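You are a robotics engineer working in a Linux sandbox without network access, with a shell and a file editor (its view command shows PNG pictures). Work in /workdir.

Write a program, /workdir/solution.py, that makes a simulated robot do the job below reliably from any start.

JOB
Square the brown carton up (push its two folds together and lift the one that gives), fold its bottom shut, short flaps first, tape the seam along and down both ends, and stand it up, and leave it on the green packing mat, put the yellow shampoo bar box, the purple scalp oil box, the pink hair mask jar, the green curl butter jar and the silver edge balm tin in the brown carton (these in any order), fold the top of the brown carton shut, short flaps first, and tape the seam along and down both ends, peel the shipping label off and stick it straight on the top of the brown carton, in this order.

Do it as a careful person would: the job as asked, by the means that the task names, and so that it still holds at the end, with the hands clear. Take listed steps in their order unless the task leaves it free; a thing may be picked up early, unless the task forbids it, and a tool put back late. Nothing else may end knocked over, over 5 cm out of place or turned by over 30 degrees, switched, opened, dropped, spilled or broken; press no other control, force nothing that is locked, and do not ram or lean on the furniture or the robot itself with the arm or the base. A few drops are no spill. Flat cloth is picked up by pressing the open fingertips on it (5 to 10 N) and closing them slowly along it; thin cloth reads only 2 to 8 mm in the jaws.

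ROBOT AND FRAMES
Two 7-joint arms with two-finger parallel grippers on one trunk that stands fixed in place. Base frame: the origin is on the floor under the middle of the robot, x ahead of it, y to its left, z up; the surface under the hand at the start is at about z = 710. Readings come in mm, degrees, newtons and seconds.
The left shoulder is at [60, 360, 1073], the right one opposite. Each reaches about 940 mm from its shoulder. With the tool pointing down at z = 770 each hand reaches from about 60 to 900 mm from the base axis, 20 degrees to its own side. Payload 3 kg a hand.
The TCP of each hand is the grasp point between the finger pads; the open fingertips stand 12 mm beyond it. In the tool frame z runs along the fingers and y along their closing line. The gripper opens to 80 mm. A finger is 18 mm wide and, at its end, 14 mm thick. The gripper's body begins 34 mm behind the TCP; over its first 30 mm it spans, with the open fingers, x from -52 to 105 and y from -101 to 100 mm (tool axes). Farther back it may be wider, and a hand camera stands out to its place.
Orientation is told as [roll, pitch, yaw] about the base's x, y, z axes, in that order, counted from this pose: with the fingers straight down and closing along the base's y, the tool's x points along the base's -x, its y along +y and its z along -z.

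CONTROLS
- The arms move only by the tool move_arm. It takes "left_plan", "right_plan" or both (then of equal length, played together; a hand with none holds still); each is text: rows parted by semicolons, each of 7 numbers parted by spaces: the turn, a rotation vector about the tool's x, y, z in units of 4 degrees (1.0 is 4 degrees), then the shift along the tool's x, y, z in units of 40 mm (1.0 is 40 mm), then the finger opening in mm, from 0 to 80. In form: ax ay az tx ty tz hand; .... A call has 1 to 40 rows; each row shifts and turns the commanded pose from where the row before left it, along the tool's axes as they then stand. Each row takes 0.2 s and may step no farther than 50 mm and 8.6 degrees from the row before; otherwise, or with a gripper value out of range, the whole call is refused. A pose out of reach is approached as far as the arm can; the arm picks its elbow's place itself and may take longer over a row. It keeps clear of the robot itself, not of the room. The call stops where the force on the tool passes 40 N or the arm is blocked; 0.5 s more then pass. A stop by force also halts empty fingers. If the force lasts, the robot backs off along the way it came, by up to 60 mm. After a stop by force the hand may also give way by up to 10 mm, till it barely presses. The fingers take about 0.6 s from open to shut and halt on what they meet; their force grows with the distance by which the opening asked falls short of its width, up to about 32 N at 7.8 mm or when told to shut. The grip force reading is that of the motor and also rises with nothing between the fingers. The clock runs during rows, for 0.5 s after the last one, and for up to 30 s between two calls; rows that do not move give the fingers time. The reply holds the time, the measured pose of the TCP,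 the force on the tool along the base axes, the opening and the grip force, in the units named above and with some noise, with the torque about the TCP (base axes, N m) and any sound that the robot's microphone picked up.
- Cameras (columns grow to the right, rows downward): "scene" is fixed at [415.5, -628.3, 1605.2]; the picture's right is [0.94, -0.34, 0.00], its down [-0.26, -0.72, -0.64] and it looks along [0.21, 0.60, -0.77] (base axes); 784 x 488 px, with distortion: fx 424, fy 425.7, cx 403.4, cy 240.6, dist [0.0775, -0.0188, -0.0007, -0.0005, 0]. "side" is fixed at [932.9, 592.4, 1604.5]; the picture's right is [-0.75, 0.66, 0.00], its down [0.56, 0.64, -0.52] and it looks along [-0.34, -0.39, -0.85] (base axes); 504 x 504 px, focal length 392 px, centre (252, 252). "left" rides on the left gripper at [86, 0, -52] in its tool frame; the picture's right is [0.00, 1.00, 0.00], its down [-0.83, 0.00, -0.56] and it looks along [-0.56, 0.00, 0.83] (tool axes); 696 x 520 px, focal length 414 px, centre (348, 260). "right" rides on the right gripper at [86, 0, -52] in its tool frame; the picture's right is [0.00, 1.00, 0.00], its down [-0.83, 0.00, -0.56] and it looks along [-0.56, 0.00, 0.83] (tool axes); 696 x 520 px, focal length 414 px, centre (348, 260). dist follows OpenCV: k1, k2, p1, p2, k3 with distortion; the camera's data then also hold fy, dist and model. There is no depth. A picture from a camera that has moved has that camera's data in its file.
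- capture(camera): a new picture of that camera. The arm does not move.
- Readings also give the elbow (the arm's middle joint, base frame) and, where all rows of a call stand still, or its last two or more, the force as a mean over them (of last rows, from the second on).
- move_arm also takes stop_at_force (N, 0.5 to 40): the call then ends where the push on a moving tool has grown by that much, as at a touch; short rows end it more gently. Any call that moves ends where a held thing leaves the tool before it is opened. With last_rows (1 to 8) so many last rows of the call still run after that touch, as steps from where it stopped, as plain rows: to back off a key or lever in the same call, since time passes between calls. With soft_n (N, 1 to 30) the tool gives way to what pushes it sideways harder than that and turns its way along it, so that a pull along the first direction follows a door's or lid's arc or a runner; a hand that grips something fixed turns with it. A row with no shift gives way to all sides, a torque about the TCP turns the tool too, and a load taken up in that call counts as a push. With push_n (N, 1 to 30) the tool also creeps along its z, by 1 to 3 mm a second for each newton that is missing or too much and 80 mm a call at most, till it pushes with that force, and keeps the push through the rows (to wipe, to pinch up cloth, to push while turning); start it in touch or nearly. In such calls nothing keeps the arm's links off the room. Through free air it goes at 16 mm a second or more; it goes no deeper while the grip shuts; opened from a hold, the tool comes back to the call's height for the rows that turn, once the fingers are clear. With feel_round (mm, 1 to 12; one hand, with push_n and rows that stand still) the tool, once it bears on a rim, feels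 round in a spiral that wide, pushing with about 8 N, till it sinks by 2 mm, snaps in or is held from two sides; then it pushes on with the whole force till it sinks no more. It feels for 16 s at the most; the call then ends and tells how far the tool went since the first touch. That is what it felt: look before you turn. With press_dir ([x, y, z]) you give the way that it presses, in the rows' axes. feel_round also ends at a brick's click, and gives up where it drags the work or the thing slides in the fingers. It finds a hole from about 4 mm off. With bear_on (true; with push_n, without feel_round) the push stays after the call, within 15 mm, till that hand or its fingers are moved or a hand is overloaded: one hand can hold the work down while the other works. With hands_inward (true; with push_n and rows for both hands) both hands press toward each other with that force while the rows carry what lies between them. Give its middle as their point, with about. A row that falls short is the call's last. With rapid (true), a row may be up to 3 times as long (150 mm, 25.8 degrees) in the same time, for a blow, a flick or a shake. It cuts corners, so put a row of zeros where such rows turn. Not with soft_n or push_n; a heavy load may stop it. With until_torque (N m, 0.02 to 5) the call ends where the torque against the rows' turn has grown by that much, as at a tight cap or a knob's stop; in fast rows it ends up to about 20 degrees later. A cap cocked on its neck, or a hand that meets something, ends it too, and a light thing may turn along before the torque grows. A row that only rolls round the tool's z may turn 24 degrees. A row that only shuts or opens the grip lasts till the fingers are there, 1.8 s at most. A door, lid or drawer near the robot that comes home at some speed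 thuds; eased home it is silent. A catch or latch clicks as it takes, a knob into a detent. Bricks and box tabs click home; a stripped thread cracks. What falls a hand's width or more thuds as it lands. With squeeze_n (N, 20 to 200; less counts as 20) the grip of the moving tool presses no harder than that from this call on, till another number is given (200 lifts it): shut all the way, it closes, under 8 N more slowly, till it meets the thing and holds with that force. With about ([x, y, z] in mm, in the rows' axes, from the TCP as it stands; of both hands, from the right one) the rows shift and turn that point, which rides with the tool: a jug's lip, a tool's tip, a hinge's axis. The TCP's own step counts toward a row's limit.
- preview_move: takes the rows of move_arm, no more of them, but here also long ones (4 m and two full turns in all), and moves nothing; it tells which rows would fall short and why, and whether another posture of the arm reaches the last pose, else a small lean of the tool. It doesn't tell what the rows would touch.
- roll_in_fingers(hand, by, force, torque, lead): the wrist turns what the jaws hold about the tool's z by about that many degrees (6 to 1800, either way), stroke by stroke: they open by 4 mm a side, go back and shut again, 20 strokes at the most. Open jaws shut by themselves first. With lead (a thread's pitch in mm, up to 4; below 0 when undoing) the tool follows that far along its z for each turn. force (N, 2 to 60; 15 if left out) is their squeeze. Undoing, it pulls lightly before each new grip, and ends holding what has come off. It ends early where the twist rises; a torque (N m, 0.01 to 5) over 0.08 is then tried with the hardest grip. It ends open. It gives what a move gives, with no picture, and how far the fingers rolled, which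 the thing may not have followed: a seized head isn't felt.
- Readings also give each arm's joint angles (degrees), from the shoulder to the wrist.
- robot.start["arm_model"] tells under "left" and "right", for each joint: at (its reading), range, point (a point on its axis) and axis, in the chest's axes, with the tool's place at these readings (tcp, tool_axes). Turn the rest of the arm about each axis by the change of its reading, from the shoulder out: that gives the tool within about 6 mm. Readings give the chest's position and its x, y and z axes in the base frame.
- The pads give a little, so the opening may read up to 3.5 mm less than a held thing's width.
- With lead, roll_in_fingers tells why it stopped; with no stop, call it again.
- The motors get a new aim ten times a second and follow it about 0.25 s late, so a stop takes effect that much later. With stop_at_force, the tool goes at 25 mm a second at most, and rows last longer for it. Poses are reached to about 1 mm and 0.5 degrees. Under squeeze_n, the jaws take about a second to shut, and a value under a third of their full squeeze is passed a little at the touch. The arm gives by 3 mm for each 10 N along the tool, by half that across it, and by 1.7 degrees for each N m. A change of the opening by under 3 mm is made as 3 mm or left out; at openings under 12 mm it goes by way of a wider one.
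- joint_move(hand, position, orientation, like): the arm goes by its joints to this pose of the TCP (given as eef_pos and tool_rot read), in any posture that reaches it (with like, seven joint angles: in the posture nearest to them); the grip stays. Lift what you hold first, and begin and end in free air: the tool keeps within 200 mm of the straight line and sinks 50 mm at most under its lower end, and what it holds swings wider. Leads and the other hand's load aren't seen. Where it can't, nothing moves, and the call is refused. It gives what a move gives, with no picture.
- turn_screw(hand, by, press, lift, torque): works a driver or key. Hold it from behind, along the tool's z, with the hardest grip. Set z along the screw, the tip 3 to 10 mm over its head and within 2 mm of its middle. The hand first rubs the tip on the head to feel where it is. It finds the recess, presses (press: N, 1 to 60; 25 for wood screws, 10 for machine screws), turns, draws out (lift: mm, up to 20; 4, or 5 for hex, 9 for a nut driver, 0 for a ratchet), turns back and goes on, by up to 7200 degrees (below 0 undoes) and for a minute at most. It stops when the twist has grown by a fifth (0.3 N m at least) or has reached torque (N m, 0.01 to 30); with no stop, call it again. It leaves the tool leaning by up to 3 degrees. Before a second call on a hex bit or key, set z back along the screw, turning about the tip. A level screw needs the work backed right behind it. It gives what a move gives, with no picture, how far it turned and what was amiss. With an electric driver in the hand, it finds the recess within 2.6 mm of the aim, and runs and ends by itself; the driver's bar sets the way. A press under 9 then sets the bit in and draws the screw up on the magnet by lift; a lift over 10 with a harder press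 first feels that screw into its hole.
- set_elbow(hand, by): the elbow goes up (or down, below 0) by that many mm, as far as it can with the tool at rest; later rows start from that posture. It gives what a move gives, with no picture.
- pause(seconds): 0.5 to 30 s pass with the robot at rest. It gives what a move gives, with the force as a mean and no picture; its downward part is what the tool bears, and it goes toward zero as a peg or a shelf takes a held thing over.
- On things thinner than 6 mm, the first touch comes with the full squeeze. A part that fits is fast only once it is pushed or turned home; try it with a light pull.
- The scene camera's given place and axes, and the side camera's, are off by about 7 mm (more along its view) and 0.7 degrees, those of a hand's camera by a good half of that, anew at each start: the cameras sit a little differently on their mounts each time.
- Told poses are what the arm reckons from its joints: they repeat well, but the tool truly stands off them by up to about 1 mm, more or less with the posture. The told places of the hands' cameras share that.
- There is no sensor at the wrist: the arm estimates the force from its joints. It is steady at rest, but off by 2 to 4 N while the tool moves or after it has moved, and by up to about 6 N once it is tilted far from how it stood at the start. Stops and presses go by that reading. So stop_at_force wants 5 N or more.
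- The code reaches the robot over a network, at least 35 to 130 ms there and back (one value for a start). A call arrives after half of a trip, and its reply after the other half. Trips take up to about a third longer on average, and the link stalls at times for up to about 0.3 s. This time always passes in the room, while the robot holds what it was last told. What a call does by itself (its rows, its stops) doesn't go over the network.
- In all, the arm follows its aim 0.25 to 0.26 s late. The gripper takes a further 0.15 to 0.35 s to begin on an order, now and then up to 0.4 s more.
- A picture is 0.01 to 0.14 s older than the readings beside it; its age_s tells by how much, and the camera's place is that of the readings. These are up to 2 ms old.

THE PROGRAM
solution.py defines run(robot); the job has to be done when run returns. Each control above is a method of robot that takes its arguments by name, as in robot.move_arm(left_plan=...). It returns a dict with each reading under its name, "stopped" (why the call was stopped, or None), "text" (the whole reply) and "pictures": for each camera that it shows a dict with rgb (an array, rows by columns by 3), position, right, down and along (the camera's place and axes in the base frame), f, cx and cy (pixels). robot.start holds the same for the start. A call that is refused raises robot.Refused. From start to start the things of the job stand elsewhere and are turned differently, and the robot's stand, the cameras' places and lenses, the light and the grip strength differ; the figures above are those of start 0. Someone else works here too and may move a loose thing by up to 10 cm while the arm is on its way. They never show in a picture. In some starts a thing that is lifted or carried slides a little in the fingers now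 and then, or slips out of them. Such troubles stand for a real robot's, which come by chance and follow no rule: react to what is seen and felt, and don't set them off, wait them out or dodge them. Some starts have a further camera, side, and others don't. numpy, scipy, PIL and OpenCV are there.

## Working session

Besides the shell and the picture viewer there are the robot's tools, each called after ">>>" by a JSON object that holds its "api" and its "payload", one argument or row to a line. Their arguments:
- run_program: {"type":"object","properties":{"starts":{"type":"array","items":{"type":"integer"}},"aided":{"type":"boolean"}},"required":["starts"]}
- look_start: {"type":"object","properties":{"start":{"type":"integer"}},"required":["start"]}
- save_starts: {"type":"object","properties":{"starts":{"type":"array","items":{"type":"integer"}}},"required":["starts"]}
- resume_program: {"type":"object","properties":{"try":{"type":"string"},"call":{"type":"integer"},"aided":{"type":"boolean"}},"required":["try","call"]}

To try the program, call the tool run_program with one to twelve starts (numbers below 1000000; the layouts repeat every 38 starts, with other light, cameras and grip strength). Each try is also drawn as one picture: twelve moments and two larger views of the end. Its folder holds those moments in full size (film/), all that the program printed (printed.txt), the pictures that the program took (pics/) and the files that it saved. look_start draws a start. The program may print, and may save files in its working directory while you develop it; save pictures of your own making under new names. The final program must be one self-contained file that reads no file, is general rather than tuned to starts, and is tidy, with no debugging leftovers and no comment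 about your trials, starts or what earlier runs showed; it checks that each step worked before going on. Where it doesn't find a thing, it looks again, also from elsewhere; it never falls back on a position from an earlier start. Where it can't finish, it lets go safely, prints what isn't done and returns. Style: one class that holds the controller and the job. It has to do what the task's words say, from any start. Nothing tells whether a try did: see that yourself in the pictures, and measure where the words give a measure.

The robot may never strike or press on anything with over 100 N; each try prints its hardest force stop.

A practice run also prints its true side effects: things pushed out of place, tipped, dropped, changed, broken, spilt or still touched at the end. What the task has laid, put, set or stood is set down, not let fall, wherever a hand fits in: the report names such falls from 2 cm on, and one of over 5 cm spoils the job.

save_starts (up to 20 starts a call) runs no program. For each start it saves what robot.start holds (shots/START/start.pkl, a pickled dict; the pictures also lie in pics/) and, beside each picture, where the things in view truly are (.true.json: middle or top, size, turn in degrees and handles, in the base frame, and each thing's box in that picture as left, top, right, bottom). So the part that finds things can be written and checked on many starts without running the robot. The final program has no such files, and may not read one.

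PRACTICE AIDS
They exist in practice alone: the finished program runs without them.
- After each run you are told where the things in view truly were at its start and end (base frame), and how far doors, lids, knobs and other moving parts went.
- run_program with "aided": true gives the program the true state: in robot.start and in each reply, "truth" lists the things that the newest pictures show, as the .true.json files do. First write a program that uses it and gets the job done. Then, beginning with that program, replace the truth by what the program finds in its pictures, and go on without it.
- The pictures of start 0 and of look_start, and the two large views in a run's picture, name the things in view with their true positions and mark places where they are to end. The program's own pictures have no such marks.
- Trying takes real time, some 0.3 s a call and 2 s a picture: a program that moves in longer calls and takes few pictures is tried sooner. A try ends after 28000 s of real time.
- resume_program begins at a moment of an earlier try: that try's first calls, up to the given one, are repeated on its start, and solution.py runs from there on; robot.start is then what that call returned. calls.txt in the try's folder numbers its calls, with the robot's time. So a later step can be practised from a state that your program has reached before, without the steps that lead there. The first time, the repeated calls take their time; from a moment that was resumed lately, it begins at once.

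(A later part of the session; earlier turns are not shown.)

>>> {"api": "run_program", "payload": {
  "starts": [169,170,171,172,173,174,175,176,177,178,179,180],
  "aided": true
}}

```text
start 169: the program ran to its end; ended at 1032 s after 544 calls; force stops 1, the hardest at 40 N; side effects: none; picture: runs/092_start169/film.png
truly, at the start (base frame, mm): brown carton middle [602.0, -33.0, 714.0], turned -149.0 degrees; green packing mat top [610.0, 5.0, 712.0], turned -90.0 degrees; yellow shampoo bar box middle [841.0, 340.0, 725.0], turned -122.0 degrees; brown carton inside top [580.0, 6.0, 790.0], turned -149.0 degrees; purple scalp oil box middle [710.0, 398.0, 727.0], turned -52.0 degrees; pink hair mask jar middle [496.0, 442.0, 731.0], turned -103.0 degrees; green curl butter jar middle [463.0, 328.0, 731.0], turned 9.0 degrees; silver edge balm tin middle [609.0, 305.0, 724.0], turned -101.0 degrees; shipping label middle [501.0, -436.0, 785.0], turned -104.0 degrees; brown carton back top flap middle [519.0, -186.0, 723.0], turned to 0.0 degrees (shut 90.0, open 0.0); red tape gun middle [586.0, -289.0, 739.0], turned 1.0 degrees; brown carton right top flap middle [491.0, -198.0, 716.0], turned to -0.0 degrees (shut 90.0, open 0.0); brown carton back wall middle [474.0, -110.0, 723.0], turned to 178.0 degrees (shut 90.0, open 0.0); brown carton front top flap middle [648.0, -109.0, 714.0], turned to 0.0 degrees (shut 90.0, open 0.0); brown carton left top flap middle [672.0, -90.0, 720.0], turned to 0.0 degrees (shut 90.0, open 0.0); brown carton right wall middle [448.0, -125.0, 716.0], turned to 2.0 degrees (shut 90.0, open 0.0)
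truly, at the end (base frame, mm): brown carton middle [611.0, -135.0, 764.0], turned -179.0 degrees; green packing mat top [610.0, 5.0, 712.0], turned -90.0 degrees; yellow shampoo bar box middle [538.0, -53.0, 734.0], turned 91.0 degrees; brown carton inside top [610.0, -58.0, 720.0], turned -179.0 degrees; purple scalp oil box middle [608.0, -51.0, 774.0], turned 90.0 degrees; pink hair mask jar middle [611.0, -52.0, 736.0], turned -10.0 degrees; green curl butter jar middle [538.0, -56.0, 775.0], turned 85.0 degrees; silver edge balm tin middle [668.0, -49.0, 733.0], turned -7.0 degrees; shipping label middle [595.0, -91.0, 817.0], turned -87.0 degrees; brown carton front top flap middle [610.0, -97.0, 815.0], turned to 90.2 degrees (shut 90.0, open 0.0); red tape gun middle [606.0, -302.0, 739.0], turned -4.0 degrees; brown carton back top flap middle [602.0, -20.0, 815.0], turned to 90.1 degrees (shut 90.0, open 0.0); brown carton back wall middle [601.0, 18.0, 764.0], turned to 92.6 degrees (shut 90.0, open 0.0); brown carton right top flap middle [538.0, -58.0, 811.0], turned to 89.9 degrees (shut 90.0, open 0.0); label feeder middle [526.0, -442.0, 747.0], turned -104.0 degrees; brown carton left top flap middle [675.0, -58.0, 811.0], turned to 89.9 degrees (shut 90.0, open 0.0)
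truly, parts that move: brown carton back top flap turns from 90 (shut) to 0 (open) degrees: 0 at the start, -34.3 to 90.3 on the way, 90.1 at the end; brown carton right top flap turns from 90 (shut) to 0 (open) degrees: -0 at the start, -142.7 to 99.8 on the way, 89.9 at the end; brown carton back wall turns from 90 (shut) to 0 (open) degrees: 178 at the start, 45.1 to 178 on the way, 92.6 at the end; brown carton front top flap turns from 90 (shut) to 0 (open) degrees: 0 at the start, -34 to 90.7 on the way, 90.2 at the end; brown carton left top flap turns from 90 (shut) to 0 (open) degrees: 0 at the start, -141.3 to 127.8 on the way, 89.9 at the end; brown carton right wall turns from 90 (shut) to 0 (open) degrees: 2 at the start, 2 to 134.9 on the way, 87.4 at the end; brown carton left bottom flap turns from 90 (shut) to 0 (open) degrees: 0 at the start, 0 to 153.8 on the way, 89.7 at the end; brown carton front bottom flap turns from 90 (shut) to 0 (open) degrees: 0 at the start, -1.2 to 90.3 on the way, 90 at the end
436  (out of reach) ('carry', 1876)
562  (stopped in row 8 (left hand): the held thing left the tool; the commande ('carry', 1584)
623  (out of reach) ('carry', 1876)
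802  (stopped in row 6 (right hand): the held thing left the tool; the command ('tape_seam', 1386)
827 undone <lambda>
The carton is packed, taped and labelled.

start 170: the program ran to its end; ended at 980 s after 506 calls; force stops 0; side effects: none; picture: runs/092_start170/film.png
truly, at the start (base frame, mm): green packing mat top [660.0, 55.0, 712.0], turned -90.0 degrees; yellow shampoo bar box middle [584.0, 443.0, 725.0], turned -124.0 degrees; brown carton inside top [694.0, 94.0, 790.0], turned 152.0 degrees; purple scalp oil box middle [856.0, 410.0, 727.0], turned -179.0 degrees; pink hair mask jar middle [417.0, 226.0, 731.0], turned 50.0 degrees; green curl butter jar middle [657.0, 329.0, 731.0], turned -59.0 degrees; silver edge balm tin middle [750.0, 466.0, 724.0], turned 180.0 degrees; shipping label middle [735.0, -401.0, 785.0], turned -105.0 degrees; brown carton back top flap middle [500.0, 46.0, 723.0], turned to 0.0 degrees (shut 90.0, open 0.0); brown carton right top flap middle [475.0, 64.0, 716.0], turned to -0.0 degrees (shut 90.0, open 0.0); brown carton front top flap middle [632.0, -24.0, 714.0], turned to 0.0 degrees (shut 90.0, open 0.0); brown carton left top flap middle [661.0, -34.0, 720.0], turned to 0.0 degrees (shut 90.0, open 0.0); brown carton back wall middle [541.0, 125.0, 723.0], turned to 178.0 degrees (shut 90.0, open 0.0); brown carton right wall middle [514.0, 139.0, 716.0], turned to 2.0 degrees (shut 90.0, open 0.0); brown carton left wall middle [700.0, 41.0, 720.0], turned to 2.0 degrees (shut 90.0, open 0.0); brown carton right bottom flap middle [554.0, 214.0, 716.0], turned to -0.0 degrees (shut 90.0, open 0.0)
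truly, at the end (base frame, mm): brown carton middle [634.0, -96.0, 764.0], turned 179.0 degrees; green packing mat top [660.0, 55.0, 712.0], turned -90.0 degrees; yellow shampoo bar box middle [566.0, -11.0, 734.0], turned -91.0 degrees; brown carton inside top [636.0, -19.0, 720.0], turned 179.0 degrees; purple scalp oil box middle [700.0, -8.0, 764.0], turned 92.0 degrees; pink hair mask jar middle [634.0, -5.0, 741.0], turned -93.0 degrees; green curl butter jar middle [568.0, -9.0, 770.0], turned 31.0 degrees; silver edge balm tin middle [693.0, -11.0, 733.0], turned -92.0 degrees; shipping label middle [632.0, -51.0, 817.0], turned -91.0 degrees; brown carton front top flap middle [635.0, -58.0, 815.0], turned to 90.2 degrees (shut 90.0, open 0.0); brown carton back top flap middle [630.0, 19.0, 815.0], turned to 90.1 degrees (shut 90.0, open 0.0); brown carton back wall middle [630.0, 58.0, 764.0], turned to 92.6 degrees (shut 90.0, open 0.0); red tape gun middle [688.0, -225.0, 739.0], turned 0.0 degrees; brown carton right top flap middle [564.0, -17.0, 811.0], turned to 89.9 degrees (shut 90.0, open 0.0); brown carton left top flap middle [701.0, -22.0, 811.0], turned to 89.9 degrees (shut 90.0, open 0.0); brown carton right wall middle [526.0, -18.0, 764.0], turned to 87.4 degrees (shut 90.0, open 0.0)
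truly, parts that move: brown carton back top flap turns from 90 (shut) to 0 (open) degrees: 0 at the start, -34.5 to 90.3 on the way, 90.1 at the end; brown carton right top flap turns from 90 (shut) to 0 (open) degrees: -0 at the start, -143 to 103.5 on the way, 89.9 at the end; brown carton front top flap turns from 90 (shut) to 0 (open) degrees: 0 at the start, -34.6 to 90.6 on the way, 90.2 at the end; brown carton left top flap turns from 90 (shut) to 0 (open) degrees: 0 at the start, -133.5 to 116.8 on the way, 89.9 at the end; brown carton back wall turns from 90 (shut) to 0 (open) degrees: 178 at the start, 45 to 178 on the way, 92.6 at the end; brown carton right wall turns from 90 (shut) to 0 (open) degrees: 2 at the start, 2 to 135 on the way, 87.4 at the end; brown carton left wall turns from 90 (shut) to 0 (open) degrees: 2 at the start, 2 to 135 on the way, 87.4 at the end; brown carton right bottom flap turns from 90 (shut) to 0 (open) degrees: -0 at the start, -0 to 150.3 on the way, 89.7 at the end
429 the hand missed the silver tin ('pick', 1604)
468  (out of reach) ('carry', 1876)
571  (out of reach) ('carry', 1876)
The carton is packed, taped and labelled.

start 171: the program ran to its end; ended at 1095 s after 575 calls; force stops 0; side effects: none; picture: runs/092_start171/film.png
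truly, at the start (base frame, mm): brown carton middle [507.0, -6.0, 715.0], turned 167.0 degrees; green packing mat top [610.0, 5.0, 712.0], turned -90.0 degrees; yellow shampoo bar box middle [378.0, 316.0, 725.0], turned -56.0 degrees; brown carton inside top [515.0, 38.0, 792.0], turned 167.0 degrees; purple scalp oil box middle [740.0, 249.0, 727.0], turned -177.0 degrees; pink hair mask jar middle [724.0, 319.0, 731.0], turned -160.0 degrees; green curl butter jar middle [542.0, 348.0, 731.0], turned 83.0 degrees; silver edge balm tin middle [830.0, 312.0, 724.0], turned -94.0 degrees; shipping label middle [624.0, -432.0, 785.0], turned -89.0 degrees; brown carton left top flap middle [516.0, -95.0, 723.0], turned to 0.0 degrees (shut 90.0, open 0.0); brown carton front top flap middle [486.0, -92.0, 715.0], turned to 0.1 degrees (shut 90.0, open 0.0); brown carton left wall middle [536.0, -13.0, 723.0], turned to 2.0 degrees (shut 90.0, open 0.0); brown carton back top flap middle [340.0, -57.0, 719.0], turned to 0.0 degrees (shut 90.0, open 0.0); brown carton left bottom flap middle [556.0, 70.0, 723.0], turned to 0.0 degrees (shut 90.0, open 0.0); brown carton back wall middle [361.0, 29.0, 720.0], turned to 178.0 degrees (shut 90.0, open 0.0); brown carton front bottom flap middle [527.0, 81.0, 716.0], turned to 0.3 degrees (shut 90.0, open 0.0)
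truly, at the end (base frame, mm): brown carton middle [613.0, -131.0, 764.0], turned -179.0 degrees; green packing mat top [610.0, 5.0, 712.0], turned -90.0 degrees; yellow shampoo bar box middle [542.0, -49.0, 734.0], turned 93.0 degrees; brown carton inside top [612.0, -55.0, 720.0], turned -179.0 degrees; purple scalp oil box middle [614.0, -47.0, 774.0], turned -88.0 degrees; pink hair mask jar middle [613.0, -47.0, 736.0], turned -8.0 degrees; green curl butter jar middle [547.0, -49.0, 770.0], turned 174.0 degrees; silver edge balm tin middle [673.0, -44.0, 733.0], turned 133.0 degrees; shipping label middle [611.0, -84.0, 817.0], turned -88.0 degrees; brown carton front top flap middle [613.0, -93.0, 815.0], turned to 90.2 degrees (shut 90.0, open 0.0); brown carton back top flap middle [604.0, -16.0, 815.0], turned to 90.1 degrees (shut 90.0, open 0.0); red tape gun middle [639.0, -303.0, 739.0], turned -1.0 degrees; brown carton back wall middle [603.0, 22.0, 764.0], turned to 92.6 degrees (shut 90.0, open 0.0); brown carton right top flap middle [540.0, -55.0, 811.0], turned to 89.9 degrees (shut 90.0, open 0.0); label feeder middle [650.0, -431.0, 747.0], turned -89.0 degrees; brown carton left top flap middle [677.0, -55.0, 811.0], turned to 89.9 degrees (shut 90.0, open 0.0)
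truly, parts that move: brown carton left top flap turns from 90 (shut) to 0 (open) degrees: 0 at the start, -141.4 to 129.8 on the way, 89.9 at the end; brown carton front top flap turns from 90 (shut) to 0 (open) degrees: 0.1 at the start, -34.9 to 90.6 on the way, 90.2 at the end; brown carton left wall turns from 90 (shut) to 0 (open) degrees: 2 at the start, 2 to 135 on the way, 87.4 at the end; brown carton back top flap turns from 90 (shut) to 0 (open) degrees: 0 at the start, -34.2 to 90.4 on the way, 90.1 at the end; brown carton left bottom flap turns from 90 (shut) to 0 (open) degrees: 0 at the start, 0 to 149.7 on the way, 89.7 at the end; brown carton back wall turns from 90 (shut) to 0 (open) degrees: 178 at the start, 45 to 178 on the way, 92.6 at the end; brown carton front bottom flap turns from 90 (shut) to 0 (open) degrees: 0.3 at the start, -1.4 to 90.3 on the way, 90 at the end; brown carton back bottom flap turns from 90 (shut) to 0 (open) degrees: 0 at the start, -2.4 to 90.4 on the way, 90 at the end
485  (stopped in row 4 (left hand): the held thing left the tool; the commande ('carry', 1584)
553  (out of reach) ('carry', 1876)
655  (out of reach) ('carry', 1876)
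835  (stopped in row 7 (right hand): the held thing left the tool; the command ('tape_seam', 1386)
862 undone <lambda>
The carton is packed, taped and labelled.

start 172: the program ran to its end; ended at 834 s after 436 calls; force stops 0; side effects: pk mask was dropped, not set down; pink hair mask jar was let fall 8 cm into its place; picture: runs/092_start172/film.png
truly, at the start (base frame, mm): brown carton middle [710.0, 91.0, 714.0], turned -180.0 degrees; green packing mat top [710.0, 105.0, 712.0], turned -90.0 degrees; yellow shampoo bar box middle [677.0, 552.0, 725.0], turned -147.0 degrees; brown carton inside top [709.0, 135.0, 790.0], turned -180.0 degrees; purple scalp oil box middle [902.0, 491.0, 727.0], turned 148.0 degrees; pink hair mask jar middle [852.0, 365.0, 731.0], turned -124.0 degrees; green curl butter jar middle [663.0, 363.0, 731.0], turned -79.0 degrees; silver edge balm tin middle [582.0, 404.0, 724.0], turned 96.0 degrees; shipping label middle [561.0, -364.0, 785.0], turned -90.0 degrees; red tape gun middle [743.0, -204.0, 739.0], turned 5.0 degrees; brown carton front top flap middle [710.0, 2.0, 714.0], turned to 0.0 degrees (shut 90.0, open 0.0); brown carton left top flap middle [740.0, 6.0, 720.0], turned to 0.0 degrees (shut 90.0, open 0.0); brown carton back top flap middle [560.0, 1.0, 723.0], turned to 0.0 degrees (shut 90.0, open 0.0); label feeder middle [587.0, -364.0, 747.0], turned -90.0 degrees; brown carton left wall middle [740.0, 91.0, 720.0], turned to 2.0 degrees (shut 90.0, open 0.0); brown carton back wall middle [560.0, 90.0, 723.0], turned to 178.0 degrees (shut 90.0, open 0.0)
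truly, at the end (base frame, mm): brown carton middle [567.0, 42.0, 764.0], turned 87.0 degrees; green packing mat top [710.0, 105.0, 712.0], turned -90.0 degrees; yellow shampoo bar box middle [655.0, 107.0, 734.0], turned 177.0 degrees; brown carton inside top [644.0, 37.0, 720.0], turned 87.0 degrees; purple scalp oil box middle [902.0, 491.0, 727.0], turned 148.0 degrees; pink hair mask jar middle [598.0, 480.0, 742.0], turned 132.0 degrees; green curl butter jar middle [663.0, 363.0, 731.0], turned -79.0 degrees; silver edge balm tin middle [647.0, -23.0, 733.0], turned 98.0 degrees; shipping label middle [561.0, -364.0, 785.0], turned -90.0 degrees; brown carton left top flap middle [639.0, -104.0, 817.0], turned to -80.9 degrees (shut 90.0, open 0.0); brown carton right top flap middle [650.0, 185.0, 817.0], turned to -81.8 degrees (shut 90.0, open 0.0); brown carton front top flap middle [559.0, 42.0, 852.0], turned to -13.5 degrees (shut 90.0, open 0.0); brown carton left wall middle [639.0, -66.0, 764.0], turned to 87.4 degrees (shut 90.0, open 0.0); brown carton right wall middle [650.0, 147.0, 764.0], turned to 87.4 degrees (shut 90.0, open 0.0); brown carton back top flap middle [729.0, 40.0, 852.0], turned to -11.3 degrees (shut 90.0, open 0.0); label feeder middle [587.0, -364.0, 747.0], turned -90.0 degrees
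truly, parts that move: brown carton front top flap turns from 90 (shut) to 0 (open) degrees: 0 at the start, -33.4 to 1.9 on the way, -13.5 at the end; brown carton left top flap turns from 90 (shut) to 0 (open) degrees: 0 at the start, -140.8 to 0 on the way, -80.9 at the end; brown carton back top flap turns from 90 (shut) to 0 (open) degrees: 0 at the start, -33.9 to 2.9 on the way, -11.3 at the end; brown carton left wall turns from 90 (shut) to 0 (open) degrees: 2 at the start, 2 to 135 on the way, 87.4 at the end; brown carton back wall turns from 90 (shut) to 0 (open) degrees: 178 at the start, 45 to 178 on the way, 92.6 at the end; brown carton right wall turns from 90 (shut) to 0 (open) degrees: 2 at the start, 2 to 135 on the way, 87.4 at the end; brown carton right bottom flap turns from 90 (shut) to 0 (open) degrees: -0 at the start, -0 to 155.8 on the way, 89.8 at the end; brown carton back bottom flap turns from 90 (shut) to 0 (open) degrees: 0 at the start, -2 to 90.4 on the way, 90 at the end
405  (stopped in row 4 (left hand): the held thing left the tool; the commande ('carry', 1584)
500  (out of reach) ('carry', 1876)
604 the pink jar is nowhere to be seen ('see_good', 1062)
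704 the pink jar is nowhere to be seen ('see_good', 1062)
813 the pink jar is nowhere to be seen ('see_good', 1062)
Stopped, as the pink jar is nowhere to be seen. Not done: put the goods in, fold the top, tape the top, stick the label on, leave the carton on the mat.

start 173: the program ran to its end; ended at 1031 s after 533 calls; force stops 2, the hardest at 40 N; side effects: none; picture: runs/092_start173/film.png
truly, at the start (base frame, mm): brown carton middle [566.0, -174.0, 714.0], turned 179.0 degrees; green packing mat top [610.0, -45.0, 712.0], turned -90.0 degrees; yellow shampoo bar box middle [631.0, 221.0, 725.0], turned 26.0 degrees; brown carton inside top [567.0, -130.0, 790.0], turned 179.0 degrees; purple scalp oil box middle [730.0, 212.0, 727.0], turned 70.0 degrees; pink hair mask jar middle [493.0, 267.0, 731.0], turned 27.0 degrees; green curl butter jar middle [720.0, 328.0, 731.0], turned -12.0 degrees; silver edge balm tin middle [366.0, 50.0, 724.0], turned -100.0 degrees; shipping label middle [622.0, -507.0, 785.0], turned -92.0 degrees; brown carton left top flap middle [595.0, -259.0, 720.0], turned to 0.0 degrees (shut 90.0, open 0.0); brown carton front top flap middle [565.0, -263.0, 714.0], turned to 0.0 degrees (shut 90.0, open 0.0); brown carton left wall middle [596.0, -174.0, 720.0], turned to 2.0 degrees (shut 90.0, open 0.0); brown carton back top flap middle [415.0, -261.0, 723.0], turned to 0.0 degrees (shut 90.0, open 0.0); brown carton back wall middle [416.0, -172.0, 723.0], turned to 178.0 degrees (shut 90.0, open 0.0); red tape gun middle [668.0, -351.0, 739.0], turned 0.0 degrees; brown carton left bottom flap middle [597.0, -90.0, 720.0], turned to 0.0 degrees (shut 90.0, open 0.0)
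truly, at the end (base frame, mm): brown carton middle [612.0, -138.0, 764.0], turned 179.0 degrees; yellow shampoo bar box middle [546.0, -53.0, 734.0], turned 90.0 degrees; purple scalp oil box middle [617.0, -53.0, 774.0], turned 90.0 degrees; pink hair mask jar middle [617.0, -52.0, 736.0], turned 114.0 degrees; green curl butter jar middle [549.0, -53.0, 770.0], turned 77.0 degrees; silver edge balm tin middle [673.0, -53.0, 733.0], turned -12.0 degrees; shipping label middle [617.0, -94.0, 817.0], turned -91.0 degrees; brown carton back top flap middle [611.0, -23.0, 815.0], turned to 90.2 degrees (shut 90.0, open 0.0); brown carton front top flap middle [613.0, -100.0, 815.0], turned to 90.2 degrees (shut 90.0, open 0.0); brown carton back wall middle [612.0, 15.0, 764.0], turned to 91.6 degrees (shut 90.0, open 0.0); red tape gun middle [675.0, -360.0, 739.0], turned 1.0 degrees; brown carton right top flap middle [543.0, -59.0, 811.0], turned to 89.9 degrees (shut 90.0, open 0.0); brown carton left top flap middle [681.0, -64.0, 811.0], turned to 89.9 degrees (shut 90.0, open 0.0); label feeder middle [648.0, -508.0, 747.0], turned -92.0 degrees; brown carton right wall middle [505.0, -59.0, 764.0], turned to 88.4 degrees (shut 90.0, open 0.0); brown carton back bottom flap middle [611.0, -23.0, 714.0], turned to 90.0 degrees (shut 90.0, open 0.0)
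truly, parts that move: brown carton left top flap turns from 90 (shut) to 0 (open) degrees: 0 at the start, -140.9 to 132.2 on the way, 89.9 at the end; brown carton front top flap turns from 90 (shut) to 0 (open) degrees: 0 at the start, -34.4 to 90.8 on the way, 90.2 at the end; brown carton left wall turns from 90 (shut) to 0 (open) degrees: 2 at the start, 2 to 135 on the way, 88.4 at the end; brown carton back top flap turns from 90 (shut) to 0 (open) degrees: 0 at the start, -33.8 to 90.4 on the way, 90.2 at the end; brown carton back wall turns from 90 (shut) to 0 (open) degrees: 178 at the start, 45 to 178 on the way, 91.6 at the end; brown carton left bottom flap turns from 90 (shut) to 0 (open) degrees: 0 at the start, 0 to 150.4 on the way, 89.7 at the end; brown carton back bottom flap turns from 90 (shut) to 0 (open) degrees: 0 at the start, -1.2 to 90.4 on the way, 90 at the end; brown carton right bottom flap turns from 90 (shut) to 0 (open) degrees: -0 at the start, -1.6 to 153.8 on the way, 89.7 at the end
143 the folds did not give ('square_up', 1135)
592  (out of reach) ('carry', 1876)
690  (out of reach) ('carry', 1876)
The carton is packed, taped and labelled.

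start 174: the program ran to its end; ended at 987 s after 519 calls; force stops 1, the hardest at 40 N; side effects: none; picture: runs/092_start174/film.png
truly, at the start (base frame, mm): brown carton middle [641.0, 58.0, 714.0], turned -90.0 degrees; green packing mat top [610.0, 5.0, 712.0], turned -90.0 degrees; yellow shampoo bar box middle [849.0, 314.0, 725.0], turned -22.0 degrees; brown carton inside top [597.0, 59.0, 790.0], turned -90.0 degrees; purple scalp oil box middle [734.0, 372.0, 727.0], turned -137.0 degrees; pink hair mask jar middle [342.0, 191.0, 731.0], turned -144.0 degrees; green curl butter jar middle [493.0, 421.0, 731.0], turned 4.0 degrees; silver edge balm tin middle [655.0, 256.0, 724.0], turned -68.0 degrees; shipping label middle [545.0, -449.0, 785.0], turned -74.0 degrees; brown carton back bottom flap middle [551.0, -91.0, 723.0], turned to 0.0 degrees (shut 90.0, open 0.0); brown carton right bottom flap middle [555.0, -121.0, 716.0], turned to -0.0 degrees (shut 90.0, open 0.0); brown carton back wall middle [640.0, -91.0, 723.0], turned to 178.0 degrees (shut 90.0, open 0.0); brown carton right wall middle [640.0, -122.0, 716.0], turned to 2.0 degrees (shut 90.0, open 0.0); red tape gun middle [606.0, -277.0, 739.0], turned 1.0 degrees; brown carton left bottom flap middle [557.0, 89.0, 720.0], turned to 0.0 degrees (shut 90.0, open 0.0); brown carton front bottom flap middle [552.0, 59.0, 714.0], turned to 0.0 degrees (shut 90.0, open 0.0)
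truly, at the end (base frame, mm): brown carton middle [599.0, -137.0, 764.0], turned -179.0 degrees; green packing mat top [610.0, 5.0, 712.0], turned -90.0 degrees; yellow shampoo bar box middle [524.0, -49.0, 734.0], turned -93.0 degrees; brown carton inside top [598.0, -60.0, 720.0], turned -179.0 degrees; purple scalp oil box middle [594.0, -52.0, 774.0], turned -89.0 degrees; pink hair mask jar middle [596.0, -50.0, 736.0], turned -53.0 degrees; green curl butter jar middle [529.0, -53.0, 775.0], turned -102.0 degrees; silver edge balm tin middle [656.0, -53.0, 733.0], turned 23.0 degrees; shipping label middle [602.0, -92.0, 817.0], turned -89.0 degrees; brown carton front top flap middle [598.0, -99.0, 815.0], turned to 90.2 degrees (shut 90.0, open 0.0); brown carton back top flap middle [590.0, -22.0, 815.0], turned to 90.1 degrees (shut 90.0, open 0.0); red tape gun middle [605.0, -285.0, 739.0], turned 1.0 degrees; brown carton back wall middle [589.0, 16.0, 764.0], turned to 92.6 degrees (shut 90.0, open 0.0); label feeder middle [570.0, -442.0, 747.0], turned -74.0 degrees; brown carton right top flap middle [526.0, -60.0, 811.0], turned to 89.9 degrees (shut 90.0, open 0.0); brown carton left top flap middle [663.0, -61.0, 811.0], turned to 89.9 degrees (shut 90.0, open 0.0)
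truly, parts that move: brown carton back bottom flap turns from 90 (shut) to 0 (open) degrees: 0 at the start, -1.8 to 90.3 on the way, 90 at the end; brown carton right bottom flap turns from 90 (shut) to 0 (open) degrees: -0 at the start, -0 to 151.6 on the way, 89.7 at the end; brown carton back wall turns from 90 (shut) to 0 (open) degrees: 178 at the start, 45 to 178 on the way, 92.6 at the end; brown carton right wall turns from 90 (shut) to 0 (open) degrees: 2 at the start, 2 to 135 on the way, 87.4 at the end; brown carton left bottom flap turns from 90 (shut) to 0 (open) degrees: 0 at the start, 0 to 154.5 on the way, 89.7 at the end; brown carton front bottom flap turns from 90 (shut) to 0 (open) degrees: 0 at the start, -1.3 to 90.3 on the way, 90 at the end; brown carton left wall turns from 90 (shut) to 0 (open) degrees: 2 at the start, 2 to 135 on the way, 87.4 at the end; brown carton back top flap turns from 90 (shut) to 0 (open) degrees: 0 at the start, -33.9 to 90.3 on the way, 90.1 at the end
420 the hand missed the yellow box ('pick', 1604)
498  (out of reach) ('carry', 1876)
605  (out of reach) ('carry', 1876)
849  (out of reach) ('put_gun_back', 1335)
The carton is packed, taped and labelled.

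start 175: the program ran to its end; ended at 1035 s after 541 calls; force stops 0; side effects: none; picture: runs/092_start175/film.png
truly, at the start (base frame, mm): brown carton middle [672.0, 181.0, 714.0], turned -110.0 degrees; green packing mat top [660.0, 155.0, 712.0], turned -90.0 degrees; yellow shampoo bar box middle [653.0, 620.0, 725.0], turned 160.0 degrees; brown carton inside top [630.0, 197.0, 790.0], turned -110.0 degrees; purple scalp oil box middle [784.0, 449.0, 727.0], turned -1.0 degrees; pink hair mask jar middle [576.0, 424.0, 731.0], turned 15.0 degrees; green curl butter jar middle [663.0, 429.0, 731.0], turned 100.0 degrees; silver edge balm tin middle [454.0, 94.0, 724.0], turned -145.0 degrees; shipping label middle [574.0, -307.0, 785.0], turned -99.0 degrees; brown carton right bottom flap middle [530.0, 42.0, 716.0], turned to -0.0 degrees (shut 90.0, open 0.0); brown carton right wall middle [609.0, 12.0, 716.0], turned to 2.0 degrees (shut 90.0, open 0.0); brown carton back bottom flap middle [537.0, 72.0, 723.0], turned to 0.0 degrees (shut 90.0, open 0.0); brown carton back wall middle [620.0, 41.0, 723.0], turned to 178.0 degrees (shut 90.0, open 0.0); brown carton right top flap middle [689.0, -17.0, 716.0], turned to -0.0 degrees (shut 90.0, open 0.0); brown carton back top flap middle [703.0, 10.0, 723.0], turned to 0.0 degrees (shut 90.0, open 0.0); red tape gun middle [746.0, -137.0, 739.0], turned -1.0 degrees
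truly, at the end (base frame, mm): brown carton middle [631.0, 1.0, 764.0], turned -180.0 degrees; green packing mat top [660.0, 155.0, 712.0], turned -90.0 degrees; yellow shampoo bar box middle [561.0, 90.0, 734.0], turned -90.0 degrees; brown carton inside top [631.0, 78.0, 720.0], turned -180.0 degrees; purple scalp oil box middle [633.0, 85.0, 774.0], turned -90.0 degrees; pink hair mask jar middle [633.0, 85.0, 736.0], turned 120.0 degrees; green curl butter jar middle [566.0, 87.0, 775.0], turned -88.0 degrees; silver edge balm tin middle [693.0, 89.0, 733.0], turned 79.0 degrees; shipping label middle [627.0, 47.0, 817.0], turned -90.0 degrees; brown carton front top flap middle [631.0, 40.0, 815.0], turned to 90.2 degrees (shut 90.0, open 0.0); brown carton back top flap middle [624.0, 117.0, 815.0], turned to 90.1 degrees (shut 90.0, open 0.0); brown carton back wall middle [624.0, 155.0, 764.0], turned to 92.6 degrees (shut 90.0, open 0.0); brown carton right top flap middle [559.0, 80.0, 811.0], turned to 89.9 degrees (shut 90.0, open 0.0); label feeder middle [600.0, -311.0, 747.0], turned -98.0 degrees; brown carton left top flap middle [696.0, 77.0, 811.0], turned to 89.9 degrees (shut 90.0, open 0.0); red tape gun middle [749.0, -133.0, 739.0], turned 0.0 degrees
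truly, parts that move: brown carton right bottom flap turns from 90 (shut) to 0 (open) degrees: -0 at the start, -0 to 149.7 on the way, 89.7 at the end; brown carton right wall turns from 90 (shut) to 0 (open) degrees: 2 at the start, 2 to 135 on the way, 87.4 at the end; brown carton back bottom flap turns from 90 (shut) to 0 (open) degrees: 0 at the start, -2.5 to 90.3 on the way, 90 at the end; brown carton back wall turns from 90 (shut) to 0 (open) degrees: 178 at the start, 45 to 178 on the way, 92.6 at the end; brown carton right top flap turns from 90 (shut) to 0 (open) degrees: -0 at the start, -140.5 to 99.4 on the way, 89.9 at the end; brown carton back top flap turns from 90 (shut) to 0 (open) degrees: 0 at the start, -34.2 to 90.3 on the way, 90.1 at the end; brown carton left bottom flap turns from 90 (shut) to 0 (open) degrees: 0 at the start, 0 to 151.4 on the way, 89.7 at the end; brown carton front bottom flap turns from 90 (shut) to 0 (open) degrees: 0 at the start, -1.2 to 90.3 on the way, 90 at the end
509 the hand missed the pink jar ('pick', 1604)
546  (out of reach) ('carry', 1876)
610  (stopped in row 8 (left hand): the held thing left the tool; the commande ('carry', 1584)
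698  (out of reach) ('carry', 1876)
The carton is packed, taped and labelled.

start 176: the program ran to its end; ended at 978 s after 495 calls; force stops 1, the hardest at 40 N; side effects: none; picture: runs/092_start176/film.png
truly, at the start (base frame, mm): brown carton middle [646.0, 50.0, 714.0], turned -93.0 degrees; green packing mat top [610.0, 5.0, 712.0], turned -90.0 degrees; yellow shampoo bar box middle [527.0, 248.0, 725.0], turned 109.0 degrees; brown carton inside top [601.0, 53.0, 790.0], turned -93.0 degrees; purple scalp oil box middle [543.0, 450.0, 727.0], turned 14.0 degrees; pink hair mask jar middle [501.0, 357.0, 731.0], turned -110.0 degrees; green curl butter jar middle [357.0, 234.0, 731.0], turned 75.0 degrees; silver edge balm tin middle [684.0, 265.0, 724.0], turned -72.0 degrees; shipping label middle [565.0, -456.0, 785.0], turned -78.0 degrees; brown carton back bottom flap middle [549.0, -95.0, 723.0], turned to 0.0 degrees (shut 90.0, open 0.0); brown carton back wall middle [638.0, -99.0, 723.0], turned to 178.0 degrees (shut 90.0, open 0.0); brown carton front bottom flap middle [557.0, 55.0, 714.0], turned to 0.0 degrees (shut 90.0, open 0.0); brown carton left bottom flap middle [562.0, 85.0, 720.0], turned to 0.0 degrees (shut 90.0, open 0.0); brown carton back top flap middle [727.0, -104.0, 723.0], turned to 0.0 degrees (shut 90.0, open 0.0); brown carton left wall middle [647.0, 80.0, 720.0], turned to 2.0 degrees (shut 90.0, open 0.0); red tape gun middle [672.0, -292.0, 739.0], turned -2.0 degrees
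truly, at the end (base frame, mm): brown carton middle [611.0, -132.0, 764.0], turned -180.0 degrees; green packing mat top [610.0, 5.0, 712.0], turned -90.0 degrees; yellow shampoo bar box middle [541.0, -47.0, 734.0], turned -89.0 degrees; pink hair mask jar middle [612.0, -48.0, 736.0], turned -50.0 degrees; green curl butter jar middle [546.0, -46.0, 770.0], turned 169.0 degrees; silver edge balm tin middle [681.0, -49.0, 744.0], turned 94.0 degrees; shipping label middle [610.0, -87.0, 817.0], turned -90.0 degrees; brown carton front top flap middle [611.0, -94.0, 815.0], turned to 90.2 degrees (shut 90.0, open 0.0); brown carton back top flap middle [604.0, -17.0, 815.0], turned to 90.1 degrees (shut 90.0, open 0.0); brown carton back wall middle [604.0, 22.0, 764.0], turned to 92.6 degrees (shut 90.0, open 0.0); red tape gun middle [675.0, -298.0, 739.0], turned -2.0 degrees; brown carton right top flap middle [539.0, -54.0, 811.0], turned to 89.9 degrees (shut 90.0, open 0.0); label feeder middle [591.0, -451.0, 747.0], turned -78.0 degrees; brown carton left top flap middle [676.0, -56.0, 811.0], turned to 89.9 degrees (shut 90.0, open 0.0); brown carton right wall middle [501.0, -55.0, 764.0], turned to 87.4 degrees (shut 90.0, open 0.0); brown carton front bottom flap middle [611.0, -94.0, 714.0], turned to 90.0 degrees (shut 90.0, open 0.0)
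truly, parts that move: brown carton back bottom flap turns from 90 (shut) to 0 (open) degrees: 0 at the start, -1.2 to 90.3 on the way, 90 at the end; brown carton back wall turns from 90 (shut) to 0 (open) degrees: 178 at the start, 45.1 to 178 on the way, 92.6 at the end; brown carton front bottom flap turns from 90 (shut) to 0 (open) degrees: 0 at the start, -1.2 to 90.3 on the way, 90 at the end; brown carton left bottom flap turns from 90 (shut) to 0 (open) degrees: 0 at the start, 0 to 151.4 on the way, 89.7 at the end; brown carton back top flap turns from 90 (shut) to 0 (open) degrees: 0 at the start, -34.1 to 90.3 on the way, 90.1 at the end; brown carton left wall turns from 90 (shut) to 0 (open) degrees: 2 at the start, 2 to 134.9 on the way, 87.4 at the end; brown carton right bottom flap turns from 90 (shut) to 0 (open) degrees: -0 at the start, -0 to 152 on the way, 89.7 at the end; brown carton right wall turns from 90 (shut) to 0 (open) degrees: 2 at the start, 2 to 134.9 on the way, 87.4 at the end
452  (out of reach) ('carry', 1876)
633  (out of reach) ('carry', 1876)
The carton is packed, taped and labelled.

start 177: the program ran to its end; ended at 917 s after 462 calls; force stops 0; side effects: pk mask was dropped, not set down; pink hair mask jar was let fall 6 cm into its place; picture: runs/092_start177/film.png
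truly, at the start (base frame, mm): brown carton middle [577.0, 69.0, 714.0], turned -94.0 degrees; green packing mat top [610.0, 5.0, 712.0], turned -90.0 degrees; yellow shampoo bar box middle [605.0, 290.0, 725.0], turned -4.0 degrees; brown carton inside top [532.0, 72.0, 790.0], turned -94.0 degrees; purple scalp oil box middle [840.0, 322.0, 727.0], turned -83.0 degrees; pink hair mask jar middle [380.0, 71.0, 731.0], turned 166.0 degrees; green curl butter jar middle [371.0, 299.0, 731.0], turned 134.0 degrees; silver edge balm tin middle [652.0, 413.0, 724.0], turned 139.0 degrees; shipping label middle [607.0, -440.0, 785.0], turned -94.0 degrees; brown carton back bottom flap middle [477.0, -74.0, 723.0], turned to 0.0 degrees (shut 90.0, open 0.0); brown carton right bottom flap middle [479.0, -105.0, 716.0], turned to -0.0 degrees (shut 90.0, open 0.0); brown carton back wall middle [566.0, -81.0, 723.0], turned to 178.0 degrees (shut 90.0, open 0.0); brown carton right wall middle [564.0, -111.0, 716.0], turned to 2.0 degrees (shut 90.0, open 0.0); brown carton front bottom flap middle [488.0, 75.0, 714.0], turned to 0.0 degrees (shut 90.0, open 0.0); brown carton back top flap middle [655.0, -87.0, 723.0], turned to 0.0 degrees (shut 90.0, open 0.0); brown carton left bottom flap middle [494.0, 105.0, 720.0], turned to 0.0 degrees (shut 90.0, open 0.0)
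truly, at the end (base frame, mm): brown carton middle [521.0, -51.0, 765.0], turned 88.0 degrees; green packing mat top [610.0, 5.0, 712.0], turned -90.0 degrees; yellow shampoo bar box middle [607.0, 15.0, 734.0], turned -2.0 degrees; brown carton inside top [598.0, -54.0, 720.0], turned 88.0 degrees; purple scalp oil box middle [840.0, 322.0, 727.0], turned -83.0 degrees; pink hair mask jar middle [601.0, 274.0, 742.0], turned 158.0 degrees; green curl butter jar middle [371.0, 299.0, 731.0], turned 134.0 degrees; silver edge balm tin middle [602.0, -111.0, 733.0], turned 69.0 degrees; shipping label middle [607.0, -440.0, 785.0], turned -94.0 degrees; brown carton left top flap middle [595.0, -195.0, 820.0], turned to -76.8 degrees (shut 90.0, open 0.0); brown carton right top flap middle [602.0, 94.0, 815.0], turned to -84.2 degrees (shut 90.0, open 0.0); brown carton front top flap middle [513.0, -51.0, 852.0], turned to -13.0 degrees (shut 90.0, open 0.0); brown carton left wall middle [594.0, -158.0, 764.0], turned to 87.4 degrees (shut 90.0, open 0.0); red tape gun middle [594.0, -281.0, 739.0], turned 2.0 degrees; brown carton right wall middle [603.0, 56.0, 764.0], turned to 87.4 degrees (shut 90.0, open 0.0); brown carton back top flap middle [683.0, -51.0, 852.0], turned to -11.4 degrees (shut 90.0, open 0.0)
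truly, parts that move: brown carton back bottom flap turns from 90 (shut) to 0 (open) degrees: 0 at the start, -1.4 to 90.3 on the way, 89.9 at the end; brown carton right bottom flap turns from 90 (shut) to 0 (open) degrees: -0 at the start, -0 to 148 on the way, 89.8 at the end; brown carton back wall turns from 90 (shut) to 0 (open) degrees: 178 at the start, 45 to 178 on the way, 92.6 at the end; brown carton right wall turns from 90 (shut) to 0 (open) degrees: 2 at the start, 2 to 135 on the way, 87.4 at the end; brown carton front bottom flap turns from 90 (shut) to 0 (open) degrees: 0 at the start, -1.2 to 90.3 on the way, 90.1 at the end; brown carton back top flap turns from 90 (shut) to 0 (open) degrees: 0 at the start, -34 to 3.1 on the way, -11.4 at the end; brown carton left bottom flap turns from 90 (shut) to 0 (open) degrees: 0 at the start, 0 to 155.3 on the way, 89.8 at the end; brown carton left wall turns from 90 (shut) to 0 (open) degrees: 2 at the start, 2 to 135 on the way, 87.4 at the end
421 the hand missed the silver tin ('pick', 1604)
461  (out of reach) ('carry', 1876)
565  (out of reach) ('carry', 1876)
676 the pink jar is nowhere to be seen ('see_good', 1062)
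793 the pink jar is nowhere to be seen ('see_good', 1062)
894 the pink jar is nowhere to be seen ('see_good', 1062)
Stopped, as the pink jar is nowhere to be seen. Not done: put the goods in, fold the top, tape the top, stick the label on, leave the carton on the mat.

start 178: the program ran to its end; ended at 1005 s after 515 calls; force stops 2, the hardest at 40 N; side effects: none; picture: runs/092_start178/film.png
truly, at the start (base frame, mm): brown carton middle [633.0, 121.0, 714.0], turned -78.0 degrees; green packing mat top [660.0, 105.0, 712.0], turned -90.0 degrees; yellow shampoo bar box middle [653.0, 545.0, 725.0], turned -129.0 degrees; brown carton inside top [590.0, 111.0, 790.0], turned -78.0 degrees; purple scalp oil box middle [854.0, 391.0, 727.0], turned 28.0 degrees; pink hair mask jar middle [448.0, 248.0, 731.0], turned -99.0 degrees; green curl butter jar middle [500.0, 397.0, 731.0], turned -81.0 degrees; silver edge balm tin middle [648.0, 425.0, 724.0], turned 121.0 degrees; shipping label middle [575.0, -348.0, 785.0], turned -87.0 degrees; brown carton back bottom flap middle [578.0, -45.0, 723.0], turned to 0.0 degrees (shut 90.0, open 0.0); brown carton right bottom flap middle [588.0, -73.0, 716.0], turned to -0.0 degrees (shut 90.0, open 0.0); brown carton front bottom flap middle [546.0, 102.0, 714.0], turned to 0.0 degrees (shut 90.0, open 0.0); brown carton back wall middle [665.0, -26.0, 723.0], turned to 178.0 degrees (shut 90.0, open 0.0); brown carton left bottom flap middle [544.0, 132.0, 720.0], turned to 0.0 degrees (shut 90.0, open 0.0); red tape gun middle [660.0, -199.0, 739.0], turned 0.0 degrees; brown carton left wall middle [627.0, 150.0, 720.0], turned to 2.0 degrees (shut 90.0, open 0.0)
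truly, at the end (base frame, mm): brown carton middle [637.0, -54.0, 764.0], turned 178.0 degrees; green packing mat top [660.0, 105.0, 712.0], turned -90.0 degrees; yellow shampoo bar box middle [569.0, 33.0, 734.0], turned -92.0 degrees; brown carton inside top [641.0, 23.0, 720.0], turned 178.0 degrees; purple scalp oil box middle [639.0, 29.0, 774.0], turned -92.0 degrees; pink hair mask jar middle [642.0, 32.0, 736.0], turned -11.0 degrees; green curl butter jar middle [574.0, 33.0, 775.0], turned 87.0 degrees; silver edge balm tin middle [710.0, 36.0, 744.0], turned 90.0 degrees; shipping label middle [640.0, -8.0, 817.0], turned -92.0 degrees; brown carton front top flap middle [639.0, -16.0, 815.0], turned to 90.2 degrees (shut 90.0, open 0.0); brown carton back top flap middle [636.0, 62.0, 815.0], turned to 90.1 degrees (shut 90.0, open 0.0); red tape gun middle [663.0, -213.0, 739.0], turned 0.0 degrees; brown carton back wall middle [637.0, 100.0, 764.0], turned to 92.6 degrees (shut 90.0, open 0.0); label feeder middle [601.0, -346.0, 747.0], turned -87.0 degrees; brown carton right top flap middle [569.0, 27.0, 811.0], turned to 89.9 degrees (shut 90.0, open 0.0); brown carton left top flap middle [706.0, 19.0, 811.0], turned to 89.9 degrees (shut 90.0, open 0.0)
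truly, parts that move: brown carton back bottom flap turns from 90 (shut) to 0 (open) degrees: 0 at the start, -1.3 to 90.3 on the way, 90 at the end; brown carton right bottom flap turns from 90 (shut) to 0 (open) degrees: -0 at the start, -0 to 152.4 on the way, 89.7 at the end; brown carton front bottom flap turns from 90 (shut) to 0 (open) degrees: 0 at the start, -1.4 to 90.4 on the way, 90 at the end; brown carton back wall turns from 90 (shut) to 0 (open) degrees: 178 at the start, 45 to 178 on the way, 92.6 at the end; brown carton left bottom flap turns from 90 (shut) to 0 (open) degrees: 0 at the start, 0 to 155.5 on the way, 89.7 at the end; brown carton left wall turns from 90 (shut) to 0 (open) degrees: 2 at the start, 2 to 135 on the way, 87.4 at the end; brown carton left top flap turns from 90 (shut) to 0 (open) degrees: 0 at the start, -139.5 to 130.7 on the way, 89.9 at the end; brown carton right wall turns from 90 (shut) to 0 (open) degrees: 2 at the start, 2 to 135 on the way, 87.4 at the end
57 the folds did not give ('square_up', 1135)
436  (out of reach) ('carry', 1876)
577 the hand missed the purple box ('pick', 1604)
646  (out of reach) ('carry', 1876)
The carton is packed, taped and labelled.

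start 179: the program ran to its end; ended at 370 s after 191 calls; force stops 1, the hardest at 40 N; side effects: none; picture: runs/092_start179/film.png
truly, at the start (base frame, mm): brown carton middle [644.0, 168.0, 714.0], turned -92.0 degrees; green packing mat top [660.0, 155.0, 712.0], turned -90.0 degrees; yellow shampoo bar box middle [501.0, 569.0, 725.0], turned 0.0 degrees; brown carton inside top [600.0, 170.0, 790.0], turned -92.0 degrees; purple scalp oil box middle [795.0, 533.0, 727.0], turned -126.0 degrees; pink hair mask jar middle [468.0, 83.0, 731.0], turned 42.0 degrees; green curl butter jar middle [440.0, 397.0, 731.0], turned 169.0 degrees; silver edge balm tin middle [681.0, 483.0, 724.0], turned 90.0 degrees; shipping label middle [592.0, -295.0, 785.0], turned -95.0 degrees; brown carton back bottom flap middle [551.0, 21.0, 723.0], turned to 0.0 degrees (shut 90.0, open 0.0); brown carton right bottom flap middle [554.0, -9.0, 716.0], turned to -0.0 degrees (shut 90.0, open 0.0); brown carton back wall middle [640.0, 19.0, 723.0], turned to 178.0 degrees (shut 90.0, open 0.0); brown carton right wall middle [639.0, -12.0, 716.0], turned to 2.0 degrees (shut 90.0, open 0.0); red tape gun middle [698.0, -148.0, 739.0], turned -2.0 degrees; brown carton back top flap middle [728.0, 16.0, 723.0], turned to 0.0 degrees (shut 90.0, open 0.0); brown carton front bottom flap middle [556.0, 171.0, 714.0], turned to 0.0 degrees (shut 90.0, open 0.0)
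truly, at the end (base frame, mm): brown carton middle [643.0, 320.0, 867.0], turned -15.0 degrees; green packing mat top [660.0, 155.0, 712.0], turned -90.0 degrees; yellow shampoo bar box middle [501.0, 569.0, 725.0], turned 0.0 degrees; brown carton inside top [654.0, 363.0, 791.0], turned -15.0 degrees; purple scalp oil box middle [795.0, 533.0, 727.0], turned -126.0 degrees; pink hair mask jar middle [468.0, 83.0, 731.0], turned 42.0 degrees; green curl butter jar middle [440.0, 397.0, 731.0], turned 169.0 degrees; silver edge balm tin middle [681.0, 483.0, 724.0], turned 90.0 degrees; shipping label middle [592.0, -295.0, 785.0], turned -95.0 degrees; brown carton front bottom flap middle [655.0, 369.0, 829.0], turned to 90.2 degrees (shut 90.0, open 0.0); brown carton left bottom flap middle [591.0, 382.0, 792.0], turned to 89.9 degrees (shut 90.0, open 0.0); brown carton front top flap middle [621.0, 237.0, 852.0], turned to 23.1 degrees (shut 90.0, open 0.0); brown carton right bottom flap middle [724.0, 347.0, 789.0], turned to 89.9 degrees (shut 90.0, open 0.0); brown carton left wall middle [542.0, 346.0, 790.0], turned to 87.4 degrees (shut 90.0, open 0.0); brown carton back bottom flap middle [662.0, 367.0, 752.0], turned to 90.1 degrees (shut 90.0, open 0.0); brown carton right wall middle [749.0, 292.0, 790.0], turned to 87.4 degrees (shut 90.0, open 0.0)
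truly, parts that move: brown carton back bottom flap turns from 90 (shut) to 0 (open) degrees: 0 at the start, -1.4 to 90.3 on the way, 90.1 at the end; brown carton right bottom flap turns from 90 (shut) to 0 (open) degrees: -0 at the start, -0 to 155 on the way, 89.9 at the end; brown carton back wall turns from 90 (shut) to 0 (open) degrees: 178 at the start, 45 to 178 on the way, 92.6 at the end; brown carton right wall turns from 90 (shut) to 0 (open) degrees: 2 at the start, 2 to 135 on the way, 87.4 at the end; brown carton back top flap turns from 90 (shut) to 0 (open) degrees: 0 at the start, 0 to 3 on the way, 2.3 at the end; brown carton front bottom flap turns from 90 (shut) to 0 (open) degrees: 0 at the start, -1.3 to 90.3 on the way, 90.2 at the end; brown carton left bottom flap turns from 90 (shut) to 0 (open) degrees: 0 at the start, 0 to 150.2 on the way, 89.9 at the end; brown carton left wall turns from 90 (shut) to 0 (open) degrees: 2 at the start, 2 to 135 on the way, 87.4 at the end
310 the right hand missed the flap ('pinch_flap', 1148)
320 undone stand_upright
348 the right hand missed the flap ('pinch_flap', 1148)
Stopped, as the carton is not to be seen as it should be. Not done: stand the carton up, put the goods in, fold the top, tape the top, stick the label on, leave the carton on the mat.

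start 180: the program ran to its end; ended at 963 s after 491 calls; force stops 0; side effects: none; picture: runs/092_start180/film.png
truly, at the start (base frame, mm): brown carton middle [624.0, 121.0, 714.0], turned -99.0 degrees; green packing mat top [660.0, 55.0, 712.0], turned -90.0 degrees; yellow shampoo bar box middle [742.0, 443.0, 725.0], turned -3.0 degrees; brown carton inside top [580.0, 129.0, 790.0], turned -99.0 degrees; purple scalp oil box middle [681.0, 324.0, 727.0], turned 159.0 degrees; pink hair mask jar middle [469.0, 297.0, 731.0], turned 44.0 degrees; green curl butter jar middle [538.0, 427.0, 731.0], turned 76.0 degrees; silver edge balm tin middle [459.0, 169.0, 724.0], turned -140.0 degrees; shipping label middle [479.0, -404.0, 785.0], turned -94.0 degrees; red tape gun middle [669.0, -239.0, 739.0], turned 0.0 degrees; brown carton right top flap middle [679.0, -70.0, 716.0], turned to -0.0 degrees (shut 90.0, open 0.0); brown carton back top flap middle [688.0, -41.0, 723.0], turned to 0.0 degrees (shut 90.0, open 0.0); brown carton right wall middle [595.0, -56.0, 716.0], turned to 2.0 degrees (shut 90.0, open 0.0); brown carton back wall middle [600.0, -26.0, 723.0], turned to 178.0 degrees (shut 90.0, open 0.0); brown carton left bottom flap middle [546.0, 165.0, 720.0], turned to 0.0 degrees (shut 90.0, open 0.0); brown carton front bottom flap middle [537.0, 136.0, 714.0], turned to 0.0 degrees (shut 90.0, open 0.0)
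truly, at the end (base frame, mm): brown carton middle [642.0, -108.0, 764.0], turned 178.0 degrees; green packing mat top [660.0, 55.0, 712.0], turned -90.0 degrees; yellow shampoo bar box middle [575.0, -20.0, 734.0], turned 88.0 degrees; brown carton inside top [645.0, -31.0, 720.0], turned 178.0 degrees; purple scalp oil box middle [648.0, -25.0, 774.0], turned -91.0 degrees; pink hair mask jar middle [646.0, -22.0, 736.0], turned 133.0 degrees; green curl butter jar middle [580.0, -22.0, 770.0], turned 167.0 degrees; silver edge balm tin middle [703.0, -27.0, 733.0], turned -44.0 degrees; shipping label middle [642.0, -61.0, 817.0], turned -92.0 degrees; brown carton back top flap middle [639.0, 7.0, 815.0], turned to 90.1 degrees (shut 90.0, open 0.0); brown carton front top flap middle [643.0, -70.0, 815.0], turned to 90.3 degrees (shut 90.0, open 0.0); brown carton back wall middle [641.0, 46.0, 764.0], turned to 92.6 degrees (shut 90.0, open 0.0); red tape gun middle [676.0, -236.0, 739.0], turned 0.0 degrees; brown carton right top flap middle [573.0, -27.0, 811.0], turned to 89.9 degrees (shut 90.0, open 0.0); label feeder middle [505.0, -406.0, 747.0], turned -94.0 degrees; brown carton left top flap middle [710.0, -35.0, 811.0], turned to 89.9 degrees (shut 90.0, open 0.0)
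truly, parts that move: brown carton right top flap turns from 90 (shut) to 0 (open) degrees: -0 at the start, -140.9 to 104.5 on the way, 89.9 at the end; brown carton back top flap turns from 90 (shut) to 0 (open) degrees: 0 at the start, -34.6 to 90.3 on the way, 90.1 at the end; brown carton right wall turns from 90 (shut) to 0 (open) degrees: 2 at the start, 2 to 135 on the way, 87.4 at the end; brown carton back wall turns from 90 (shut) to 0 (open) degrees: 178 at the start, 45 to 178 on the way, 92.6 at the end; brown carton left bottom flap turns from 90 (shut) to 0 (open) degrees: 0 at the start, 0 to 154.3 on the way, 89.7 at the end; brown carton front bottom flap turns from 90 (shut) to 0 (open) degrees: 0 at the start, -1.2 to 90.3 on the way, 90 at the end; brown carton back bottom flap turns from 90 (shut) to 0 (open) degrees: 0 at the start, -1.5 to 90.3 on the way, 90 at the end; brown carton left wall turns from 90 (shut) to 0 (open) degrees: 2 at the start, 2 to 135 on the way, 87.4 at the end
410  (out of reach) ('carry', 1876)
516  (out of reach) ('carry', 1876)
620  (stopped in row 7 (left hand): the held thing left the tool; the commande ('carry', 1584)
The carton is packed, taped and labelled.
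```

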